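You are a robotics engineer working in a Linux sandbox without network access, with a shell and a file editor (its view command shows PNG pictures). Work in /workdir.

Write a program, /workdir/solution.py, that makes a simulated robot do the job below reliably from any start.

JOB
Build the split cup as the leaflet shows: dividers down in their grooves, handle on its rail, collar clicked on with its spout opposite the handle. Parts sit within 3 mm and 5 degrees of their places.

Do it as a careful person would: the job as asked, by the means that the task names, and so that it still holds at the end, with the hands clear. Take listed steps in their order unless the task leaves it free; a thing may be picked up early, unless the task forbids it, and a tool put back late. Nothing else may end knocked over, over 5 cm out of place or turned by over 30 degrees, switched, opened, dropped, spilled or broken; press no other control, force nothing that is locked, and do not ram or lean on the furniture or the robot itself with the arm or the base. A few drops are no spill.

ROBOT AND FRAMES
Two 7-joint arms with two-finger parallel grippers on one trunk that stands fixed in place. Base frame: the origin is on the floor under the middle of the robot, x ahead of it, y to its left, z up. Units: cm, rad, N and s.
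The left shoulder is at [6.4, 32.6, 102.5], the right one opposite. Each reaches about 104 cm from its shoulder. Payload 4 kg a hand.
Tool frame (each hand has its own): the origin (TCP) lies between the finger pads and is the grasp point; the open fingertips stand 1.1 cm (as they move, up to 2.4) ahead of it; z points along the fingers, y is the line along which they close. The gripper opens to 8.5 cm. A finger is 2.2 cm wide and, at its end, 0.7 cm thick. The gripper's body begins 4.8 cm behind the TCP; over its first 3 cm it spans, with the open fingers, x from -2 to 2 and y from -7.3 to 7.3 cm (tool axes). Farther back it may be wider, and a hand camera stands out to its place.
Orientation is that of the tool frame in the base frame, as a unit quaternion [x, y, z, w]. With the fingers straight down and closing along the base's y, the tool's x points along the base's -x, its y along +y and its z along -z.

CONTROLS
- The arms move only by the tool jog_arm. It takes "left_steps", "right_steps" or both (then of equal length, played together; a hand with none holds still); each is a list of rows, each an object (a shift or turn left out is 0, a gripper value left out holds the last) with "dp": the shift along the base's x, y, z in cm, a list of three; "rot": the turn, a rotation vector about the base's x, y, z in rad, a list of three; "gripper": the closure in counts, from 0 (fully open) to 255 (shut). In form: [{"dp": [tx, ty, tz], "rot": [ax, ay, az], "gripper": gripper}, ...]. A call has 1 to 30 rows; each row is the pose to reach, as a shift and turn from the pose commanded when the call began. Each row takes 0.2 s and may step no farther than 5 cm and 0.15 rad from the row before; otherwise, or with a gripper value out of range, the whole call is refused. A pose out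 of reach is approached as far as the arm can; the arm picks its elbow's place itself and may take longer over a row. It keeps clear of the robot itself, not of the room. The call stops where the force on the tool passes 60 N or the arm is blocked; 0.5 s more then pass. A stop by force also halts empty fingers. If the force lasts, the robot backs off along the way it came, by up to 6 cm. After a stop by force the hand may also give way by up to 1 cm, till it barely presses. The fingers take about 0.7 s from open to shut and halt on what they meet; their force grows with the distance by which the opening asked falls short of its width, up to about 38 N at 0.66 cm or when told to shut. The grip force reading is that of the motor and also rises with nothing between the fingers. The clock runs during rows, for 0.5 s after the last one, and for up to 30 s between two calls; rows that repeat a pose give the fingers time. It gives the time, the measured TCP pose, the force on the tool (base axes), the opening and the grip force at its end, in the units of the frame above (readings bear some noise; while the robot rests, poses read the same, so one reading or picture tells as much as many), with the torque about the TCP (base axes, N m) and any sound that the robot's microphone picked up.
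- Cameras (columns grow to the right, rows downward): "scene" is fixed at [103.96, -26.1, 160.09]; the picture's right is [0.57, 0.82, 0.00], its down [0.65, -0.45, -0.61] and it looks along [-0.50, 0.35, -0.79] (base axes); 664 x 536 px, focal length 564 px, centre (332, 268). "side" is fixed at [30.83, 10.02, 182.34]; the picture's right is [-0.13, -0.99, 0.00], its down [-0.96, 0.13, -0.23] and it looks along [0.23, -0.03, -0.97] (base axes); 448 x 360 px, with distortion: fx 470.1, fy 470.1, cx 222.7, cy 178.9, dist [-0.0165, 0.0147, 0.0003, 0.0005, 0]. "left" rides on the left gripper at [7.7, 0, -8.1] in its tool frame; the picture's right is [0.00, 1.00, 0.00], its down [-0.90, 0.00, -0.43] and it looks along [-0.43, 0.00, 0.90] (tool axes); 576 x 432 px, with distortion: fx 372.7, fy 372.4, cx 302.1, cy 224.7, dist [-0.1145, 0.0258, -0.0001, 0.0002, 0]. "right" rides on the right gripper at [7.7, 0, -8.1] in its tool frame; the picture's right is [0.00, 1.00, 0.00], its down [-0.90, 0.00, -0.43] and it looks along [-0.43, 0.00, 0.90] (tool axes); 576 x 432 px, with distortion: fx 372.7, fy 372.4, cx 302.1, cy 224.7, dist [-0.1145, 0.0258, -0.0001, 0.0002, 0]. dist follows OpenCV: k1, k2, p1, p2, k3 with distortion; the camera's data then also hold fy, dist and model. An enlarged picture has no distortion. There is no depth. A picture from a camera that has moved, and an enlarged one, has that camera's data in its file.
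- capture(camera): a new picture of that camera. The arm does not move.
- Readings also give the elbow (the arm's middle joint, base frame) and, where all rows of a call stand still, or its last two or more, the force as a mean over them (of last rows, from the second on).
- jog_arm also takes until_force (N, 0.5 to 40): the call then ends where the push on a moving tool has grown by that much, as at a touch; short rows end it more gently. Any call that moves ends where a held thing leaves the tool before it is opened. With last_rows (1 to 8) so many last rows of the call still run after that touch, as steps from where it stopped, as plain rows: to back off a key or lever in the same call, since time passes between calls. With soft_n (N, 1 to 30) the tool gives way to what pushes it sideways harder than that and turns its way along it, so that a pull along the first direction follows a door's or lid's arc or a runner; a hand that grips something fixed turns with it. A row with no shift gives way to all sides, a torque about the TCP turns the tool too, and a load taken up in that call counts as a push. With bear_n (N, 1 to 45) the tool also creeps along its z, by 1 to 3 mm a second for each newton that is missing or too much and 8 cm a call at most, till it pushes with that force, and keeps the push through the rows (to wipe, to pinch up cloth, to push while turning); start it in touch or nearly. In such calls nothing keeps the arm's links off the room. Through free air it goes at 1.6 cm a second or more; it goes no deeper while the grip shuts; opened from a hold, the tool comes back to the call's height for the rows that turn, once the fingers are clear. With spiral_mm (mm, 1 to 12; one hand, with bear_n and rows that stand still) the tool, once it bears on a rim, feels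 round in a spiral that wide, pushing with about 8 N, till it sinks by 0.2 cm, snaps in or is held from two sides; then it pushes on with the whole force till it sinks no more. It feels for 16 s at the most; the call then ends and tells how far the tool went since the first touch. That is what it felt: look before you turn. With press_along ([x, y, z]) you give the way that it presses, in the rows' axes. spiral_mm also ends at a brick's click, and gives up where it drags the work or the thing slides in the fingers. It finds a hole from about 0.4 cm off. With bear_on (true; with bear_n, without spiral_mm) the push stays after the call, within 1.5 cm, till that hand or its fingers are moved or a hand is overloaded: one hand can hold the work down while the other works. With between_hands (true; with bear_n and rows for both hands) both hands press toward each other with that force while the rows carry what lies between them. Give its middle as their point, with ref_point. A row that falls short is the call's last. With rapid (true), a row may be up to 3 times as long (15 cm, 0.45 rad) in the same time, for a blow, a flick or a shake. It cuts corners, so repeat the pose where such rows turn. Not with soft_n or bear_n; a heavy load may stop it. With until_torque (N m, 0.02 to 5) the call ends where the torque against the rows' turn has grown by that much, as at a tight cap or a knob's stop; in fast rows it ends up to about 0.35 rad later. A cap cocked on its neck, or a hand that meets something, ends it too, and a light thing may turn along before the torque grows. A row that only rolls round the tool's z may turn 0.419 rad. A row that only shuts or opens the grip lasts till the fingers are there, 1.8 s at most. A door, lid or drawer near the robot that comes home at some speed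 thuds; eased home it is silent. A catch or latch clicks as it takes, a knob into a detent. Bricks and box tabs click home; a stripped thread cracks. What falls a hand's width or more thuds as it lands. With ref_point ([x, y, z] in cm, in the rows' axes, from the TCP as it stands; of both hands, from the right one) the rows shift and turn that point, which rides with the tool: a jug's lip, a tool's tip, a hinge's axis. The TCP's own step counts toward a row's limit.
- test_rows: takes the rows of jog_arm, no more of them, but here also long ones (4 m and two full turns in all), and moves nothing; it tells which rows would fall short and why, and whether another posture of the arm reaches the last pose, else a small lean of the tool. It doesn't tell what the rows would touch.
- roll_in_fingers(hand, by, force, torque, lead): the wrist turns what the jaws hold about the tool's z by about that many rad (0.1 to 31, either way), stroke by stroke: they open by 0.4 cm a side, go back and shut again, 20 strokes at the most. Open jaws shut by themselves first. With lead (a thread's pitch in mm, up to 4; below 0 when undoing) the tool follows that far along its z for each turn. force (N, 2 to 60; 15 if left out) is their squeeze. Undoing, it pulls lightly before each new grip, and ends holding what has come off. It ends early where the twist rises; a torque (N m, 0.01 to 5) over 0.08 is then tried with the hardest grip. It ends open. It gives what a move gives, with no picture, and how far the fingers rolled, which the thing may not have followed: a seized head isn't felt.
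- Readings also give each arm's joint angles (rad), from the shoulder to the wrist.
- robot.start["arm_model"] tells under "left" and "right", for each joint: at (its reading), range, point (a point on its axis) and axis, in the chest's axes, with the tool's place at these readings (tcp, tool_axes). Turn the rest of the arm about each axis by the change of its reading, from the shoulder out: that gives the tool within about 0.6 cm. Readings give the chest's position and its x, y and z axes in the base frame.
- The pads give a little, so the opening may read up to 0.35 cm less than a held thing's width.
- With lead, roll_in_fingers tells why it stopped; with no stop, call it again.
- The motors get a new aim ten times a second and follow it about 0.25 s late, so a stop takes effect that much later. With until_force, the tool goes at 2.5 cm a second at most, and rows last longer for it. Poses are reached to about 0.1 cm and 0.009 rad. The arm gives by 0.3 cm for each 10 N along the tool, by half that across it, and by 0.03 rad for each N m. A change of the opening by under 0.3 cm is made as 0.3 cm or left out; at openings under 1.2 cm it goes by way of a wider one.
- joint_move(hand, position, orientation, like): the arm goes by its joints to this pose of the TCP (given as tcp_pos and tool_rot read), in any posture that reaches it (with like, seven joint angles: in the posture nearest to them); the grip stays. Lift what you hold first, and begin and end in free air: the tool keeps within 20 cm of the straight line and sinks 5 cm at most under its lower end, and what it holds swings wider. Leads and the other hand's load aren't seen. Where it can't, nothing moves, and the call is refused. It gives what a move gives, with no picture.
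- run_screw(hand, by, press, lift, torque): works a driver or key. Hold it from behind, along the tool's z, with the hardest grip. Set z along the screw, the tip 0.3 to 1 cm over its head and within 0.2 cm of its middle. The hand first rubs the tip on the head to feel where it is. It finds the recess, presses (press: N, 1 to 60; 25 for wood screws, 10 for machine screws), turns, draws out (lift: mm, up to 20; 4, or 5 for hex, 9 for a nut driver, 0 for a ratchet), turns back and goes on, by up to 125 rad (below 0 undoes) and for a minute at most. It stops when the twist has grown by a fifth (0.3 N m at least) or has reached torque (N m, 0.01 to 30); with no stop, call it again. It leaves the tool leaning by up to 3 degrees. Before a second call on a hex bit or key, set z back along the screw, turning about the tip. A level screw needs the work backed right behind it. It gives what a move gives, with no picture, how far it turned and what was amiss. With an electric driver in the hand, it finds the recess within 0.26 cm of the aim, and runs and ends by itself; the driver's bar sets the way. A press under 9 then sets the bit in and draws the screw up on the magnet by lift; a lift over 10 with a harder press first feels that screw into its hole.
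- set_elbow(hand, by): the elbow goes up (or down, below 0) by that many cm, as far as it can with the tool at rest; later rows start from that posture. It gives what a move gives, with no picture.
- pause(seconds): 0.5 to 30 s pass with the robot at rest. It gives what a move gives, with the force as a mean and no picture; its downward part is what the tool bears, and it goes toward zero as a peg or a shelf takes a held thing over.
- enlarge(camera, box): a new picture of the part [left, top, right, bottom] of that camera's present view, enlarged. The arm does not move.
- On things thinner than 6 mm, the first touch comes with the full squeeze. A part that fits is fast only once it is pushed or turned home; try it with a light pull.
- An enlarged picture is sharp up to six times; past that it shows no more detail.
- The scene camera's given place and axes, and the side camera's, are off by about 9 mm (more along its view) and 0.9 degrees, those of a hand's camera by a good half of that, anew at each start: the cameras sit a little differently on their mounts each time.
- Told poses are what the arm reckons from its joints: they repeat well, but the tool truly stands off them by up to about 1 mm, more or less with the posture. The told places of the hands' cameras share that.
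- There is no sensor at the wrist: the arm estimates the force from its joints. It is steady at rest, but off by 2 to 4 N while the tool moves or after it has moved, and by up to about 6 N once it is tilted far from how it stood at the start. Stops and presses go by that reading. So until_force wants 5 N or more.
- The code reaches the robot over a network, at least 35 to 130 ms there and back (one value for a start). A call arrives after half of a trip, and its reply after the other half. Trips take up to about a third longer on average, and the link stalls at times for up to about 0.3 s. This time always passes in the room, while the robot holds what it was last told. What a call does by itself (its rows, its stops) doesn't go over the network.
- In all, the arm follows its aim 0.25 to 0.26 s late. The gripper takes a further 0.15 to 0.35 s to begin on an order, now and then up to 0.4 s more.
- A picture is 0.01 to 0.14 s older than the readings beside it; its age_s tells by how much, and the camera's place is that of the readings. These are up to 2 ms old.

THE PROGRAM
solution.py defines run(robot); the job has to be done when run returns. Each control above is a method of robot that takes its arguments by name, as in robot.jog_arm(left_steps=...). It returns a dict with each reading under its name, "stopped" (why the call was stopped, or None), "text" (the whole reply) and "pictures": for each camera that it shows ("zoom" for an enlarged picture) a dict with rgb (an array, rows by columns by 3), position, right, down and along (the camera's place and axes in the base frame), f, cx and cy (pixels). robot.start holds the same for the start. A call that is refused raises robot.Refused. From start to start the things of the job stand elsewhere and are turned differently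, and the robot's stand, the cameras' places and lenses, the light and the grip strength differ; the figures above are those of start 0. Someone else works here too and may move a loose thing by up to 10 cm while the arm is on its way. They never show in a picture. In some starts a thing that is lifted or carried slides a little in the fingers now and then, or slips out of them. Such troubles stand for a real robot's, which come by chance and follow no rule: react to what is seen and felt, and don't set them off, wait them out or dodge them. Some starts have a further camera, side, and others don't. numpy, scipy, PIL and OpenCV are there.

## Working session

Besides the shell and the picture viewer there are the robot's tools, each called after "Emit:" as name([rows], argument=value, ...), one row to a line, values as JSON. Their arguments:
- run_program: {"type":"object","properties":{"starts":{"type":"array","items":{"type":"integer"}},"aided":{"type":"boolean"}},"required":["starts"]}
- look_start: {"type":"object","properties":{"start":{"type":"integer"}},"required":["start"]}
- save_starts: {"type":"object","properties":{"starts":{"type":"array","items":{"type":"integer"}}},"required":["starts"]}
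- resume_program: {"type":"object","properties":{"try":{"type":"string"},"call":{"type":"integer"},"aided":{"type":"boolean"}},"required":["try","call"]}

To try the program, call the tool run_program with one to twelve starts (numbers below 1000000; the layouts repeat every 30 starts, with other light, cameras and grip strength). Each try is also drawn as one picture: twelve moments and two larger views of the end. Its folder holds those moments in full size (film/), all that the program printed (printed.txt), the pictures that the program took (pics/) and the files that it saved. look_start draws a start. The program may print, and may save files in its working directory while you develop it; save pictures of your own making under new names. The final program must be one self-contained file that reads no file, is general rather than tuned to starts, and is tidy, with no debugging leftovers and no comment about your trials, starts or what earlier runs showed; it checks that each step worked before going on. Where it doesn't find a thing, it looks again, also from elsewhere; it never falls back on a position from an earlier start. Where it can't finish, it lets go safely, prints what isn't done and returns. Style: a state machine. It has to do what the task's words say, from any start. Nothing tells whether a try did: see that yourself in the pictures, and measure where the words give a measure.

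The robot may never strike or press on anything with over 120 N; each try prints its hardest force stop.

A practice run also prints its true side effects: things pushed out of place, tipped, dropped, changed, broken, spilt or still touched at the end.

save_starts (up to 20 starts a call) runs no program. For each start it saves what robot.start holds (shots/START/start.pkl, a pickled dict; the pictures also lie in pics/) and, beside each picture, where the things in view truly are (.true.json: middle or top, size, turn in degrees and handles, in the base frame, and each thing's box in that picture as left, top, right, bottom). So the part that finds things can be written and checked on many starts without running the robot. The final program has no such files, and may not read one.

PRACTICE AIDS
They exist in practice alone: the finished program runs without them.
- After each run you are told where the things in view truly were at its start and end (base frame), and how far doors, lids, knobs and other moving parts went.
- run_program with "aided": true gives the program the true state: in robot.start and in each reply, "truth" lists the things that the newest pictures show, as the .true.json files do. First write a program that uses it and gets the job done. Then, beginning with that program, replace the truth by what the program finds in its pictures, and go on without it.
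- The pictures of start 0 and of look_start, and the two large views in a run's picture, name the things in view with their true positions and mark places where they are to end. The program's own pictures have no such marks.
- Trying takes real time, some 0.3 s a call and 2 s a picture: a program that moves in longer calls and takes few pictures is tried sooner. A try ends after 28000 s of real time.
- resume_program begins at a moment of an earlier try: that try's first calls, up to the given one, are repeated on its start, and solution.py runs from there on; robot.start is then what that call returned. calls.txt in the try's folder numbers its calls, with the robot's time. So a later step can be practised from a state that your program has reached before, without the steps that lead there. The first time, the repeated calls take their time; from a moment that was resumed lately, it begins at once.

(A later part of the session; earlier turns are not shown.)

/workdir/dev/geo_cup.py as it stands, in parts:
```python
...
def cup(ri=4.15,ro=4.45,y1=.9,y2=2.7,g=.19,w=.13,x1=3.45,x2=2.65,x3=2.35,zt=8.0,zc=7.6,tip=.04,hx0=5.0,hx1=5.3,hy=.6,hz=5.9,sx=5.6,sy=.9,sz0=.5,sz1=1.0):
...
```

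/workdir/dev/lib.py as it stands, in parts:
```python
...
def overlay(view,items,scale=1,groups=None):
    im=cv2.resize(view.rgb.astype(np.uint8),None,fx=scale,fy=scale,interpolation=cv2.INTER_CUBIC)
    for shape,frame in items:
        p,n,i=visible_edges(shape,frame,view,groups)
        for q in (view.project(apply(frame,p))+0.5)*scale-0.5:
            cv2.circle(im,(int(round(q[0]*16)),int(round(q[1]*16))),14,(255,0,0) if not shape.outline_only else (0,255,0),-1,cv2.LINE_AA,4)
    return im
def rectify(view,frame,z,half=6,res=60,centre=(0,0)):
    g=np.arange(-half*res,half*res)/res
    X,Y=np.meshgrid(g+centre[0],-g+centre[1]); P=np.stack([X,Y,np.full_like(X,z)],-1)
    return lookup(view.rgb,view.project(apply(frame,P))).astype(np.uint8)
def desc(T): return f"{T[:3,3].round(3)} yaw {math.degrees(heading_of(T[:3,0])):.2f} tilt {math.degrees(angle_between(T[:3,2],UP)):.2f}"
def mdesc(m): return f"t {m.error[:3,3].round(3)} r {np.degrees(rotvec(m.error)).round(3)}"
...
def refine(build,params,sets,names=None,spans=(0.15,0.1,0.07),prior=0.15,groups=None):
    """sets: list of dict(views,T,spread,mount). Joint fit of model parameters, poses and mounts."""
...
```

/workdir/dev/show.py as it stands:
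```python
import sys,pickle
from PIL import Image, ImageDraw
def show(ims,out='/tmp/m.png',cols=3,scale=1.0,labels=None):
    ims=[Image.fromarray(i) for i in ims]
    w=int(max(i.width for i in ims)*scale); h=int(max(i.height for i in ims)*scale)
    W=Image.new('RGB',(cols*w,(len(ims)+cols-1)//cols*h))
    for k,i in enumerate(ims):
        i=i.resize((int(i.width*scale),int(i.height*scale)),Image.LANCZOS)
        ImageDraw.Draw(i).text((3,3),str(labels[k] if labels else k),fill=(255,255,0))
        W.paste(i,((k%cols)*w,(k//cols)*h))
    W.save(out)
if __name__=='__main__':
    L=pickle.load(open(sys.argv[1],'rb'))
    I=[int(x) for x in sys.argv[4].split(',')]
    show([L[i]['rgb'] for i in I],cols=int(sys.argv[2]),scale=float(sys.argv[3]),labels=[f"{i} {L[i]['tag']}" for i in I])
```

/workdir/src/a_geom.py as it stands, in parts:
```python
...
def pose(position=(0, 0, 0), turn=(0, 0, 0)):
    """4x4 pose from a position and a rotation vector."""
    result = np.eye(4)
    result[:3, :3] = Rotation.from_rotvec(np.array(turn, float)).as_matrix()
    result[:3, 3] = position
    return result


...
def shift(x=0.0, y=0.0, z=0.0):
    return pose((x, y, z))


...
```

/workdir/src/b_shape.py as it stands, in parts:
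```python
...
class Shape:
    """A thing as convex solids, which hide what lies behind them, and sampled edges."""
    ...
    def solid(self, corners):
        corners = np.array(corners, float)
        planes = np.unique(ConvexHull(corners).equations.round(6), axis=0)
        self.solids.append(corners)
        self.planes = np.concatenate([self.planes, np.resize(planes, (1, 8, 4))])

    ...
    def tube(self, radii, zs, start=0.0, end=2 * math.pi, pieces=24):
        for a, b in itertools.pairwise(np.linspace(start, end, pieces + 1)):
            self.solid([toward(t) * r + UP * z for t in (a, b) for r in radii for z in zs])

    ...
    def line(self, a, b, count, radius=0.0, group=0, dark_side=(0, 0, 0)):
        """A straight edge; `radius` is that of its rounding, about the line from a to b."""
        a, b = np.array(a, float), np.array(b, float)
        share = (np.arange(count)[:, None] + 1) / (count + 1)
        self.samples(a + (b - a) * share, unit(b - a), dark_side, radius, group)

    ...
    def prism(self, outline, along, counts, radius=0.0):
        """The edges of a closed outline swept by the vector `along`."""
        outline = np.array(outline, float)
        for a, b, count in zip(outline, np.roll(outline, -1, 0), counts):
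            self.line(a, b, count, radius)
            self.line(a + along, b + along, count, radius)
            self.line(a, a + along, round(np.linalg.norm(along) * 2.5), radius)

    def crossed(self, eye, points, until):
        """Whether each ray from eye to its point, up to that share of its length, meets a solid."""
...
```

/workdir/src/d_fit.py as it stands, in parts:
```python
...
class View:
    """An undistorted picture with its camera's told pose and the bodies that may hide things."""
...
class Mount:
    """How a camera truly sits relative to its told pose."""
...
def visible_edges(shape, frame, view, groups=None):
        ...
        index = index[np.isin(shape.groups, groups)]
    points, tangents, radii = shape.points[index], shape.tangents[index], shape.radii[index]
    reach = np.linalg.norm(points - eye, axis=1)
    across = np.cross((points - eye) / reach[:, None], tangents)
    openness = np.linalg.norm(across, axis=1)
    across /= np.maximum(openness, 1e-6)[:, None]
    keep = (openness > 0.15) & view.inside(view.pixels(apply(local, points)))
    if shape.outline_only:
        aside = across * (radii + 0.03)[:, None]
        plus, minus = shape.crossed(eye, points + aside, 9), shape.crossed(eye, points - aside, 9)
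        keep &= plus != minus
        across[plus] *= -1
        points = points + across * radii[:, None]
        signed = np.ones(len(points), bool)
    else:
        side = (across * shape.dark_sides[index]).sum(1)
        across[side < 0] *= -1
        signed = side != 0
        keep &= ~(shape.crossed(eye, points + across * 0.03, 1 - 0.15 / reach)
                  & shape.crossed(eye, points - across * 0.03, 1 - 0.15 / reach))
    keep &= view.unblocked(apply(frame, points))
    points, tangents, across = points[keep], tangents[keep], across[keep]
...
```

View /tmp/m.png

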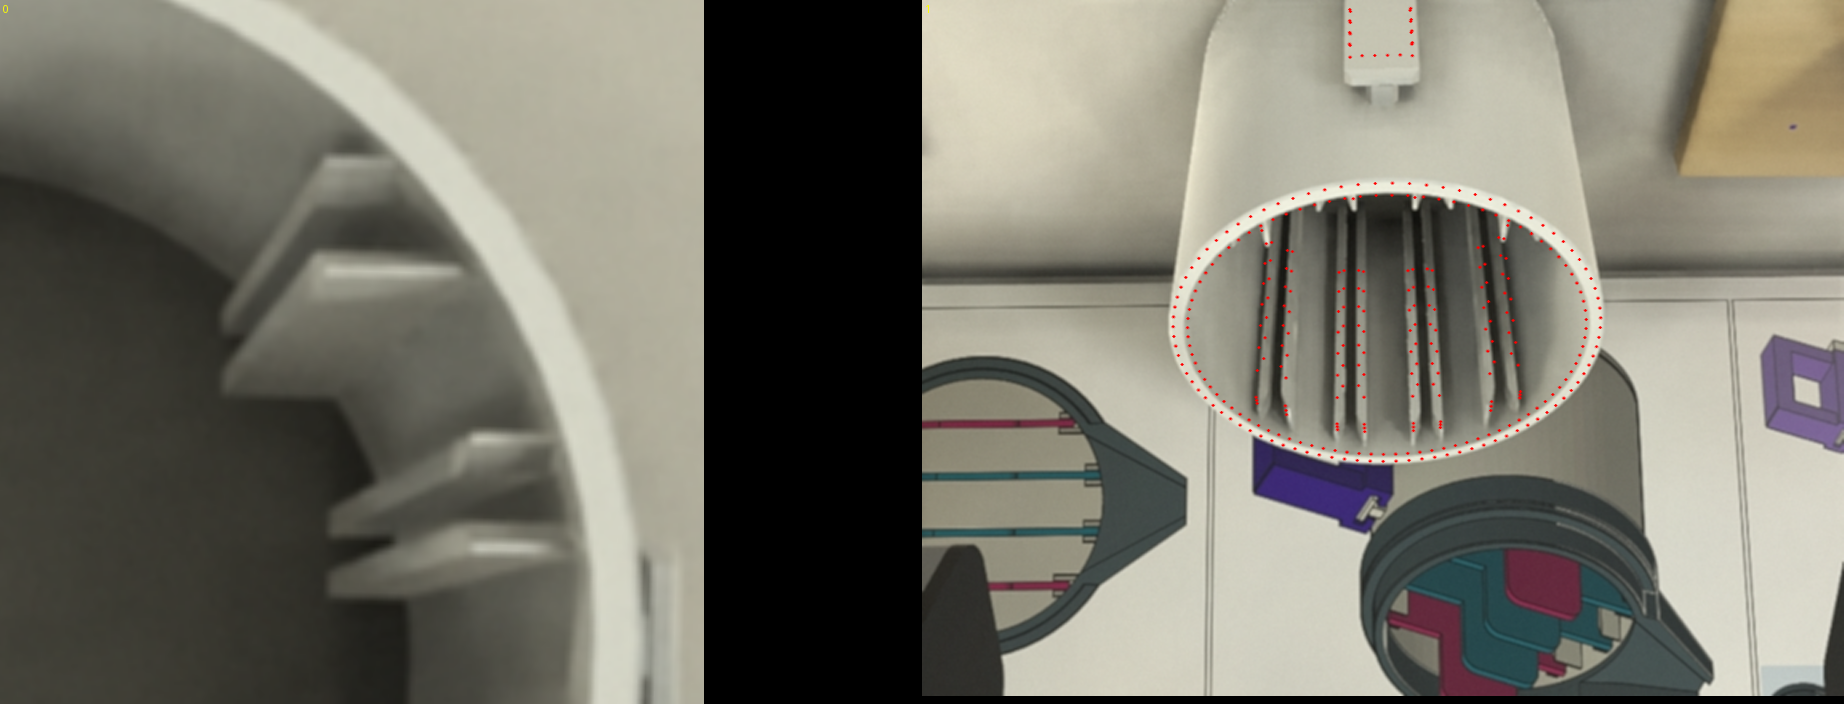

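```bash
cd /workdir; cat >> dev/lib.py <<'E'
def undist(p):
    if 'dist' not in p: return p
    K=np.array([[p['f'],0,p['cx']-.5],[0,p['fy'],p['cy']-.5],[0,0,1]]); K2=K.copy(); K2[1,1]=p['f']
    return {**p,'rgb':cv2.undistort(p['rgb'],K,np.array(p['dist'],float),None,K2)}
import inspect
def defaults(f): return {k:v.default for k,v in inspect.signature(f).parameters.items()}
def fing(p):
    s=Shape(); g=p['gap']/2
    for k in(1,-1): s.box((-1.3,1.3),(k*(g-.1),k*(g+3)),(-8,1.3 if g>3.5 else 2.5))
    T=np.eye(4); T[:3,3],T[:3,:3]=p['tool']; return [(s,T)]
E
cat > /tmp/t.py <<'E'
src=open('/workdir/dev/geo_cup.py').read().split("if __name__")[0]; exec(src)
par=defaults(cup); par.update(y2=2.62,x2=2.6,x3=2.6,x1=3.5,zt=8.2,zc=7.7,g=.2,w=.14,hz=6.5,hy=.66); sets=[]
for run,tags,c,y in (('007_start0',('cupz','cal'),(65.1,11.1),-109),('008_start27',('cup',),(60.9,16.9),-179)):
    L=pickle.load(open(f'/workdir/runs/{run}/log.pkl','rb'))
    m=Mount(); V=[View(undist(p),m,fing(p)) for p in L if p['tag'] in tags and p['hand']=='left']
    T0=pose((c[0],c[1],76),(0,0,rad(y)))@shift(-.55)
    sp=(1,1,.3,1e-4,1e-4,1e-4)
    T,a=fit(cup(),V,T0,sp,spans=(1.5,1,.6,.4,.3,.2,.1),mount=m,groups=[0]); print(desc(T0),desc(T),a,mdesc(m))
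    sets.append(dict(views=V,T=T,spread=sp,mount=m))
par=refine(cup,par,sets,['ri'],groups=[0],spans=(.15,.1,.1,.1,.1))
for S in sets: print(desc(S['T']),mdesc(S['mount']))
print(np.array([v.last_play for v in sets[0]['views']]).std(0)*[1,1,1,57,57,57])
sets[0]['views']=sets[0]['views'][-6:]
for S in sets: S['spread']=(1,1,.01,1e-4,1e-4,.05); S['mount']=None
par=refine(cup,par,sets,['ro','y1','y2','g','w','x1','x2','x3','zt'],groups=[0,1,2],spans=(.12,.1,.08,.08,.06))
for S in sets: print(desc(S['T']))
m=Mount(); V=[View(p,m) for p in L if p['tag'] in('rail','railcup')]
T0=pose((52.2,16.8,76),(0,0,rad(-110)))@shift(-.55); sp=(.1,.1,.03,1e-4,1e-4,1e-4)
T,a=fit(cup(**par),V[1::2],T0,sp,spans=(1.5,1,.6,.4,.3,.2,.1),mount=m,groups=[0]); print(desc(T0),desc(T),a,mdesc(m))
sets.append(dict(views=V,T=T,spread=(1,1,.01,1e-4,1e-4,.05),mount=m))
par=refine(cup,par,sets,['hx0','hx1','hy','hz','sx','sy','sz0','sz1'],spans=(.25,.2,.15,.12,.1,.08,.06))
print(desc(sets[2]['T']),mdesc(m)); pickle.dump(m.error,open('/tmp/mr27.pkl','wb'));pickle.dump(sets[1]['mount'] or sets[1]['views'][0].mount.error,open('/tmp/ml27.pkl','wb'))
sh=cup(**par); T=sets[2]['T']
for v in V: v.play=v.last_play
show([overlay(V[0],[(sh,T)],1.4),overlay(V[4],[(sh,T)],1.4),overlay(sets[1]['views'][0],[(sh,sets[1]['T'])],2)[100:700,200:1000],overlay(sets[1]['views'][2],[(sh,sets[1]['T'])],2)[150:750,200:1000]],cols=2)
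E
python3 /tmp/t.py
```

```text
[65.279 11.62  76.   ] yaw -109.00 tilt 0.00 [65.262 11.666 75.999] yaw -109.00 tilt 0.00 0.9961210240496509 t [-0.1   -0.198  1.088] r [-0.46   0.098 -0.43 ]
[61.45 16.91 76.  ] yaw -179.00 tilt 0.00 [61.466 16.872 76.036] yaw -179.00 tilt 0.00 0.9962962962962963 t [-0.301  0.287 -0.003] r [0.212 0.237 0.357]
[1.0, 1.0] ri=4.148(0.006)
[65.261 11.667 75.997] yaw -109.00 tilt 0.01 t [-0.098 -0.198  1.094] r [-0.458  0.094 -0.43 ]
[61.466 16.872 76.036] yaw -179.00 tilt 0.00 t [-0.302  0.286  0.002] r [0.21  0.241 0.354]
[0.02  0.02  0.018 0.013 0.014 0.001]
[0.9, 0.92] ro=4.430(0.001) y1=0.890(0.001) y2=2.574(0.002) g=0.145(0.002) w=0.213(0.002) x1=3.457(0.002) x2=2.567(0.003) x3=2.570(0.003) zt=8.273(0.006)
[65.273 11.657 76.   ] yaw -108.93 tilt 0.01
[61.464 16.871 76.04 ] yaw -179.07 tilt 0.00
[52.388 17.317 76.   ] yaw -110.00 tilt 0.00 [52.425 17.288 76.001] yaw -110.00 tilt 0.00 1.0 t [-0.352 -0.231  0.132] r [-0.197  0.17   0.406]
[0.89, 0.91, 0.88] hx0=4.847(0.004) hx1=5.153(0.004) hy=0.698(0.002) hz=6.492(0.010) sx=5.562(0.006) sy=0.921(0.008) sz0=0.465(0.019) sz1=0.947(0.014)
[52.436 17.302 75.993] yaw -109.77 tilt 0.01 t [-0.315 -0.132  0.132] r [0.002 0.102 0.442]
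```

View /tmp/m.png

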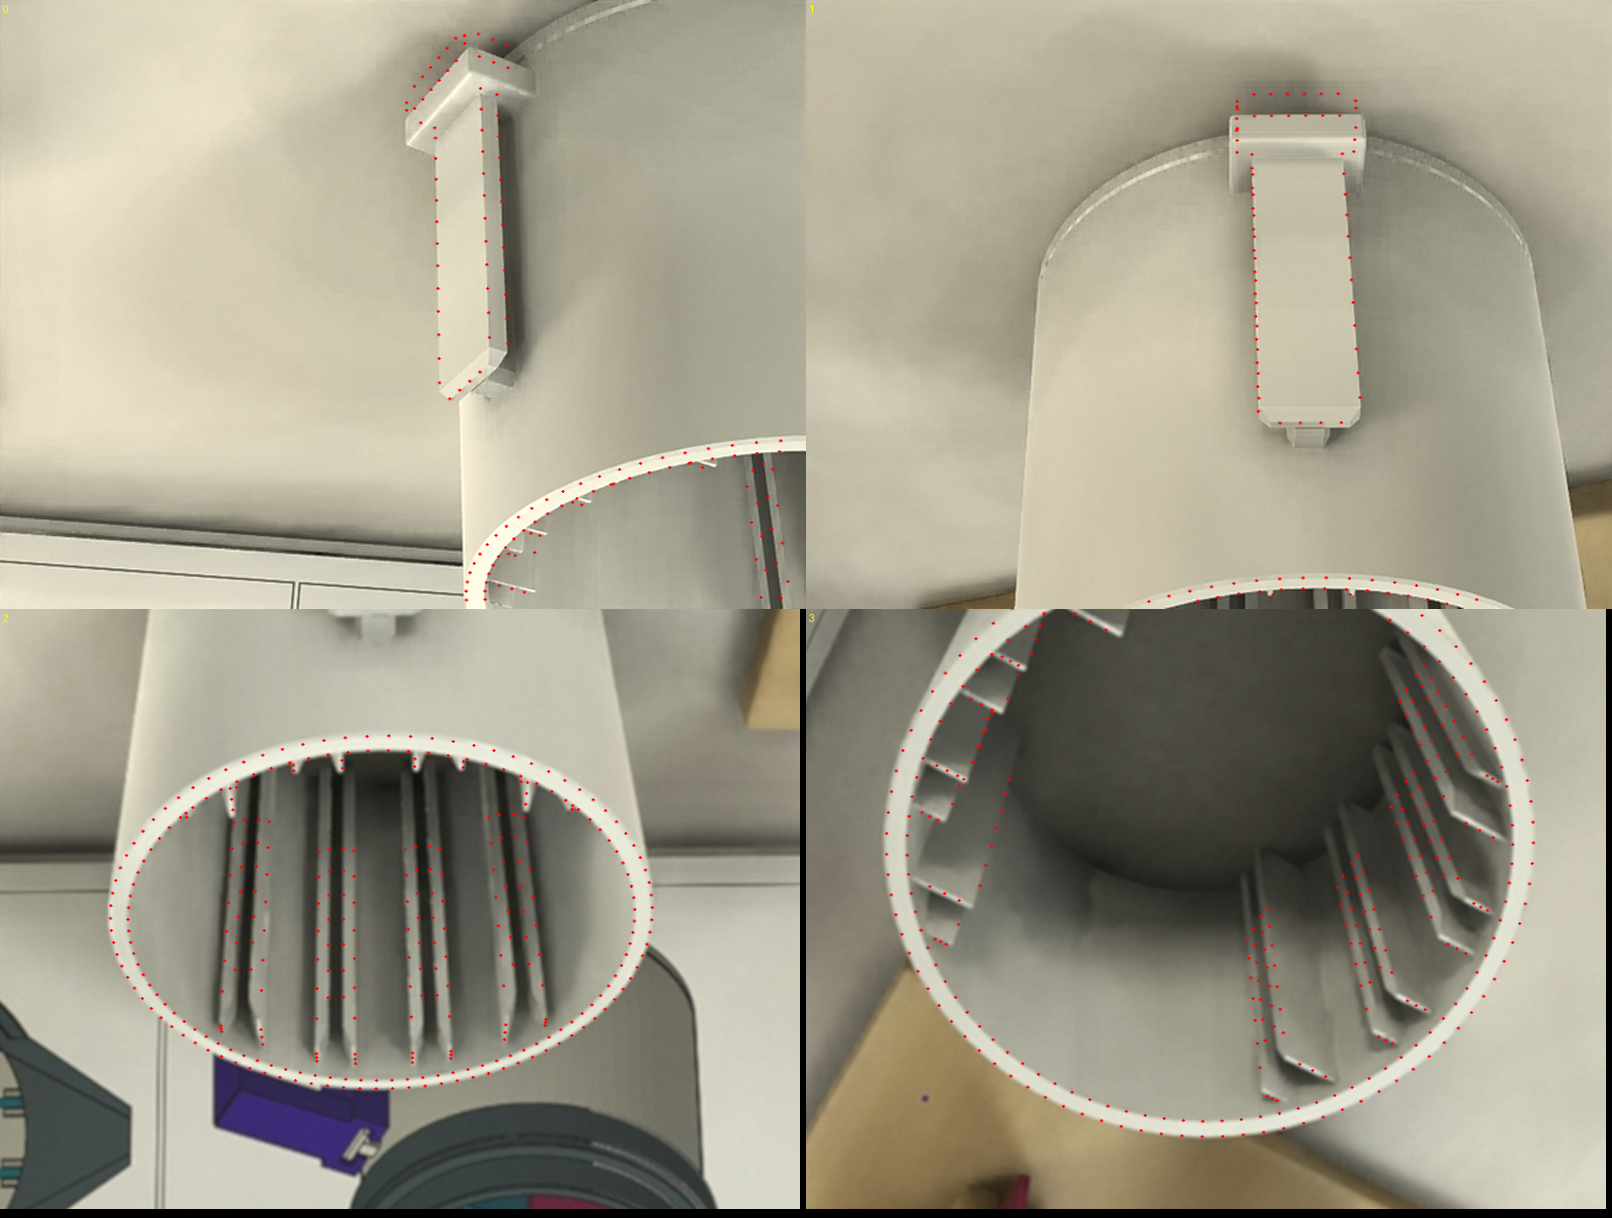

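```bash
cd /workdir; cat > dev/geo_parts.py <<'E'
exec(open('/workdir/dev/lib.py').read())
def handle(x0=-.45,xb=.52,cy=1.05,ly=.76,x1=3.75,hx=2.75,hz0=.9,hz1=4.1,lz0=0.,lz1=5.,H=5.,oy=.35,sy=.75,s0=-.2,s1=.2,r=.12,rc=.04):
    s=Shape((0,-1,1),True)
    for k in(1,-1):
        s.box((x0,s1),(k*sy,k*cy),(0,H)); s.box((x0,s0),(k*oy,k*sy),(0,H))
    s.box((s1,xb),(-cy,cy),(0,H))
    for xs,zs in(((xb,x1-r),(lz0+r,hz0-r)),((xb,x1-r),(hz1+r,lz1-r)),((hx+r,x1-r),(lz0+r,lz1-r))): s.box(xs,(-ly+r,ly-r),zs)
    s.prism([(x,y,0) for x,y in((x0,oy),(x0,cy),(xb,cy),(xb,-cy),(x0,-cy),(x0,-oy),(s0,-oy),(s0,-sy),(s1,-sy),(s1,sy),(s0,sy),(s0,oy))],np.array([0,0,H]),(3,4,8,4,3,1,1,1,5,1,1,1),0)
    s.prism([(x,-ly+r,z) for x,z in((xb,lz0+r),(x1-r,lz0+r),(x1-r,lz1-r),(xb,lz1-r),(xb,hz1+r),(hx+r,hz1+r),(hx+r,hz0-r),(xb,hz0-r))],np.array([0,2*(ly-r),0]),(10,14,10,0,6,8,6,0),r)
    return s
def divider(w=4.0,tw=1.3,hs=8.0,H=10.6,t=.12,ch=(-1,0,1)):
    s=Shape(ch,True); s.box((-w,w),(-t,t),(0,hs)); s.box((-tw,tw),(-t,t),(hs,H))
    for y in(-t,t):
        for k in(1,-1):
            s.line((k*w,y,.3),(k*w,y,hs),18); s.line((k*w,y,hs),(k*tw,y,hs),7); s.line((k*tw,y,hs),(k*tw,y,H-.3),7)
            s.line((k*w,y,0),(k*2.2,y,0),3)
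        s.line((-tw+.3,y,H),(tw-.3,y,H),7)
    return s
def collar(ri=4.15,ro=4.5,rs=4.85,rsi=4.55,zs=1.1,zl=1.0,H=2.6,a0=.62,bx=4.1,by=2.65,tx=6.75,ty=.72,tz=2.6,bz=1.3,lz=2.1,iy=.6,fz=1.3):
    s=Shape((1,0,0))
    s.tube((rsi,rs),(0,zs)); s.tube((ri,ro),(zl,H),a0,2*math.pi-a0,20); s.tube((ri,ro),(zl,fz),-a0,a0,4)
    s.solid([(ri,y,z) for y in(-2.2,2.2) for z in(bz-.2,fz)]+[(tx,y,z) for y in(-ty,ty) for z in(lz-.1,lz+.1)])
    for k in(1,-1):
        s.solid([(bx,k*y,z) for y in(by-.4,by) for z in(bz,H)]+[(tx,k*y,z) for y in(iy,ty) for z in(lz,tz)])
        s.line((bx,k*by,H),(tx,k*ty,tz),12,group=2); s.line((bx,k*by,bz),(tx,k*ty,lz),8,group=2)
    s.line((tx,-ty,lz),(tx,ty,lz),5,group=2)
    s.arc(ri,H,60,a0,2*math.pi-a0,group=1); s.arc(ro,H,60,a0,2*math.pi-a0,group=1)
    s.arc(rs,0,60,dark_side=-1); s.arc(rs,zs,50,a0,2*math.pi-a0,group=1); s.arc(rsi,0,60,dark_side=1); s.arc(ri,zl,60,group=1)
    return s
if __name__=='__main__':
    L=pickle.load(open(f'/workdir/runs/008_start27/log.pkl','rb'))
    mr=Mount(); mr.error=pickle.load(open('/tmp/mr27.pkl','rb')); ml=Mount(); ml.error=pickle.load(open('/tmp/ml27.pkl','rb'))
    V=[View(p,mr,fing(p)) for p in L if p['tag']=='handle']
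    best=None
    for y in(-151,29):
        T0=pose((56.5,-1.3,76.9),(0,0,rad(y)))@shift(-1.65)
        T,a=fit(handle(),V,T0,(1,1,.02,1e-4,1e-4,.05),spans=(.8,.5,.3,.2,.1),mount=None); print(y,desc(T0),desc(T),a)
        if best is None or a>best[1]: best=(T,a)
    SH=dict(views=V,T=best[0],spread=(1,1,.003,1e-4,1e-4,.05),mount=mr)
    ph=refine(handle,defaults(handle),[SH],['x0','xb','cy','ly','x1','hx','hz0','hz1','lz0','lz1','oy','sy','s0','s1'],spans=(.25,.2,.15,.12,.1,.08,.06,.06))
    print(desc(SH['T']),mdesc(mr))
    for v in V: v.play=v.last_play
    ims=[overlay(V[i],[(handle(**ph),SH['T'])],1.1) for i in(0,2,5)]
    V=[View(p,mr,fing(p)) for p in L if p['tag']=='collar']
    T0=pose((60.1,-15.1,76.9),(0,0,rad(100)))@shift(-.95)
    T1=pose((60.1,-15.1,76.9),(0,0,rad(-80)))@shift(-.95)
    R=[fit(collar(),V,t,(1,1,.003,1e-4,1e-4,.02),spans=(.5,.3,.2,.1)) for t in(T0,T1)]; print([(desc(t),a) for t,a in R])
    SC=dict(views=V,T=max(R,key=lambda r:r[1])[0],spread=(1,1,.003,1e-4,1e-4,.05))
    pc=refine(collar,defaults(collar),[SC],['ri','ro','rs','rsi','zs','zl','H','by','tx','ty','tz','bz','lz'],spans=(.3,.25,.2,.15,.12,.1,.08,.08))
    print(desc(SC['T']))
    for v in V: v.play=v.last_play
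    ims+=[overlay(V[i],[(collar(**pc),SC['T'])],1.1) for i in(0,2,4)]
    for n,w,ch,c in(('wide teal divider',4.0,(-1,0,1),(50.9,31.2)),('narrow pink divider',3.1,(1,-2,1),(51.1,42.8))):
        V=[View(p,ml,fing(p)) for p in L if p['tag']==n]
        T,a=fit(divider(w,ch=ch),V,pose((*c,76.9),(0,0,rad(-91))),(1,1,.003,.02,1e-3,.05)); 
        S=dict(views=V,T=T,spread=(1,1,.003,.02,1e-3,.05))
        pd=refine(divider,{**defaults(divider),'w':w,'ch':ch},[S],['w','tw','hs','H','t'],spans=(.3,.25,.2,.15,.12,.1,.08)); print(desc(S['T']))
        ims.append(overlay(V[0],[(divider(**pd),S['T'])],1.1))
    show(ims,cols=3)
E
python3 dev/geo_parts.py
```

```text
-151 [57.943 -0.5   76.9  ] yaw -151.00 tilt 0.00 [57.942 -0.481 76.821] yaw -151.47 tilt 0.00 0.7323529411764705
29 [55.057 -2.1   76.9  ] yaw 29.00 tilt 0.00 [55.155 -1.936 76.913] yaw 29.22 tilt 0.00 0.36904761904761907
[0.7] x0=-0.450(0.066) xb=0.520(0.067) cy=1.052(0.004) ly=0.807(0.003) x1=3.792(0.067) hx=2.832(0.067) hz0=0.734(0.012) hz1=4.279(0.010) lz0=0.056(0.010) lz1=4.968(0.006) oy=0.346(0.005) sy=0.750(0.150) s0=-0.200(0.141) s1=0.200(0.067)
[57.931 -0.465 76.823] yaw -151.03 tilt 0.00 t [-0.319 -0.24  -0.359] r [-0.144  0.065  0.384]
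[('[ 60.248 -16.059  76.899] yaw 100.08 tilt 0.00', np.float64(0.634498058790904)), ('[ 59.914 -14.234  76.899] yaw -78.90 tilt 0.00', np.float64(0.2737246297312123))]
[0.87] ri=4.144(0.003) ro=4.470(0.003) rs=4.950(0.004) rsi=4.584(0.007) zs=1.110(0.011) zl=1.109(0.009) H=2.517(0.008) by=2.672(0.008) tx=6.886(0.008) ty=0.762(0.009) tz=2.519(0.013) bz=1.072(0.032) lz=2.068(0.016)
[ 60.273 -16.09   76.908] yaw 100.06 tilt 0.00
[0.98] w=3.957(0.007) tw=1.284(0.006) hs=7.842(0.025) H=10.527(0.025) t=0.104(0.005)
[50.937 31.164 76.897] yaw -90.88 tilt 0.13
[0.97] w=3.068(0.006) tw=1.294(0.006) hs=7.878(0.025) H=10.560(0.025) t=0.091(0.005)
[51.146 42.709 76.898] yaw -91.07 tilt 0.23
```

View /tmp/m.png

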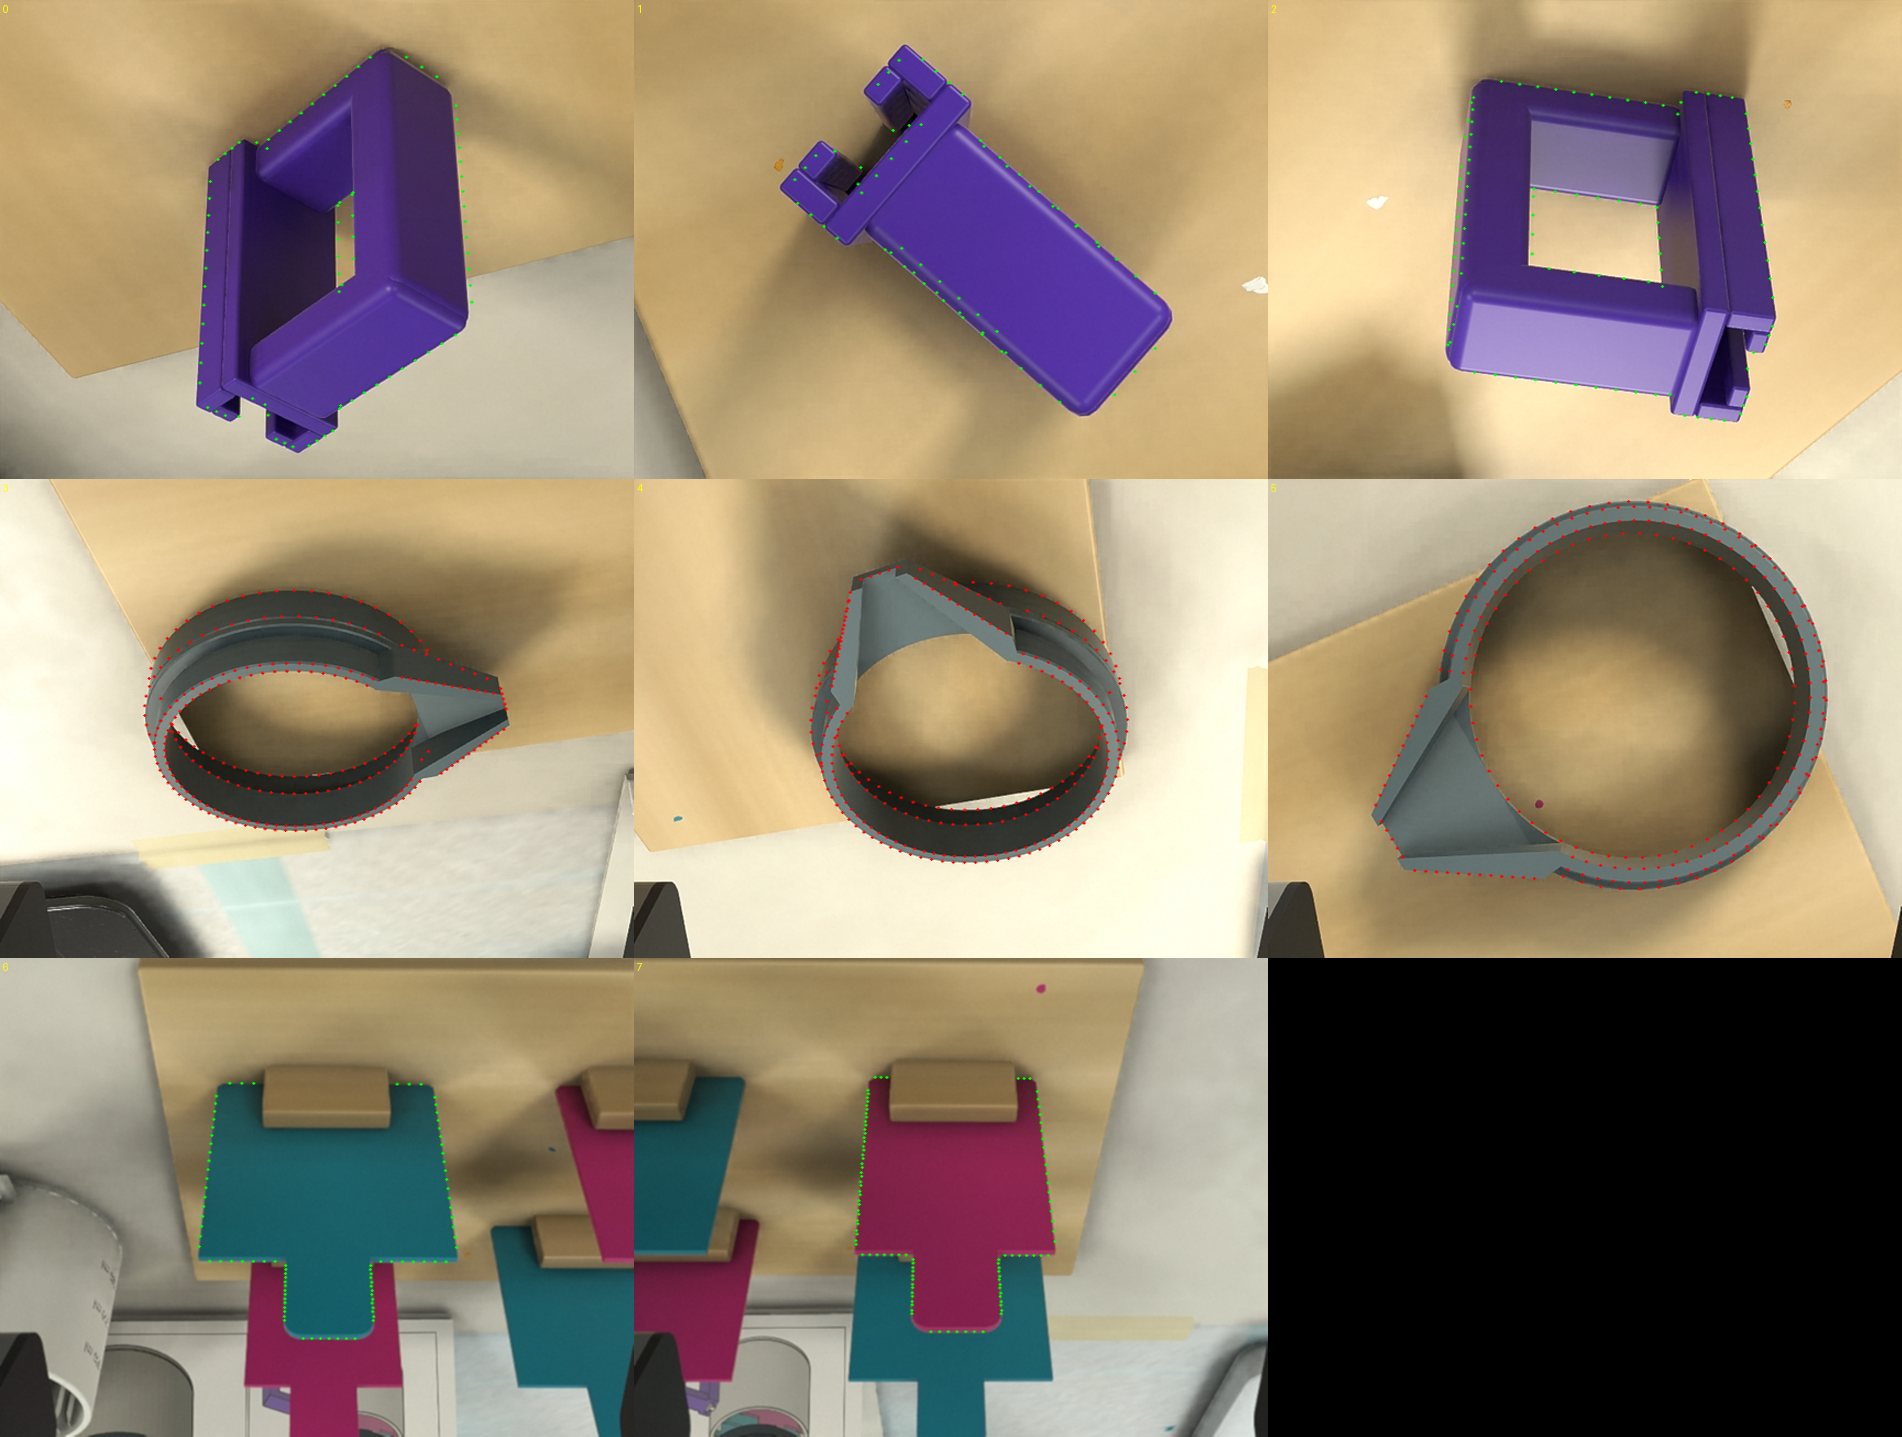

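```bash
cd /workdir; python3 - <<'E'
p='src/d_fit.py'; s=open(p).read()
s=s.replace('''        aside = across * (radii + 0.03)[:, None]
        plus, minus = shape.crossed(eye, points + aside, 9), shape.crossed(eye, points - aside, 9)
        keep &= plus != minus
        across[plus] *= -1
        points = points + across * radii[:, None]
''','''        plus = shape.crossed(eye, points + across * 0.015, 9)
        keep &= plus != shape.crossed(eye, points - across * 0.015, 9)
        across[plus] *= -1
        points = points + across * radii[:, None]
        keep &= ~shape.crossed(eye, points + across * 0.15, 9)
''')
open(p,'w').write(s)
E
cat > /tmp/t.py <<'E'
exec(open('/workdir/dev/geo_parts.py').read().split("if __name__")[0])
exec(open('/workdir/dev/geo_cup.py').read().split("if __name__")[0].split('\n',1)[1])
L=pickle.load(open(f'/workdir/runs/008_start27/log.pkl','rb'))
mr=Mount(); mr.error=pickle.load(open('/tmp/mr27.pkl','rb'))
V=[View(p,mr,fing(p)) for p in L if p['tag']=='collar']
pc=defaults(collar); pc.update(ri=4.144,ro=4.47,rs=4.95,rsi=4.58,zs=1.11,zl=1.11,H=2.52,by=2.67,tx=6.886,ty=.76,tz=2.52,bz=1.1,lz=2.07)
SC=dict(views=V,T=pose((60.273,-16.09,76.9),(0,0,rad(100))),spread=(1,1,.003,1e-4,1e-4,.05),mount=mr)
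pc=refine(collar,pc,[SC],['ri','ro','rs','rsi','zs','zl','H','by','tx','ty','tz','bz','lz'],spans=(.15,.12,.1,.1,.08,.08,.08,.08)); print(desc(SC['T']),mdesc(mr))
V=[View(p,mr,fing(p)) for p in L if p['tag']=='handle']
SH=dict(views=V,T=pose((57.93,-.465,76.9),(0,0,rad(-151))),spread=(1,1,.03,1e-4,1e-4,.05))
ph=defaults(handle); ph.update(ly=.8,hz0=.8,hz1=4.2,hx=2.8)
ph=refine(handle,ph,[SH],['xb','cy','ly','x1','hx','hz0','hz1','lz0','lz1','oy'],spans=(.15,.12,.1,.08,.06,.06,.06))
print(desc(SH['T']),mdesc(mr))
for v in V: v.play=v.last_play
a=rectify(V[3],SH['T'],5.0,1.25,250,(0.3,0))
for x in np.arange(-.9,1.5,.1):
    u=int((x-.3+1.25)*250); cv2.line(a,(u,0),(u,25 if abs(x)<.01 else 10),(255,255,0),1)
show([overlay(V[i],[(handle(**ph),SH['T'])],1.1) for i in(0,5)]+[a],cols=3)
E
python3 /tmp/t.py
```

```text
[0.74] ri=4.144(0.024) ro=4.470(0.026) rs=4.950(0.028) rsi=4.580(0.027) zs=1.110(0.013) zl=1.110(0.013) H=2.520(0.016) by=2.670(0.033) tx=6.886(0.040) ty=0.760(0.013) tz=2.520(0.021) bz=1.110(0.079) lz=2.070(0.024)
[ 60.271 -16.076  76.902] yaw 100.23 tilt 0.00 t [-0.396 -0.196  0.031] r [0.081 0.246 0.34 ]
[0.89] xb=0.521(0.006) cy=1.035(0.003) ly=0.795(0.002) x1=3.749(0.005) hx=2.851(0.008) hz0=0.766(0.010) hz1=4.278(0.009) lz0=0.086(0.008) lz1=4.965(0.006) oy=0.330(0.005)
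[57.972 -0.448 76.714] yaw -150.96 tilt 0.00 t [-0.396 -0.196  0.031] r [0.081 0.246 0.34 ]
```

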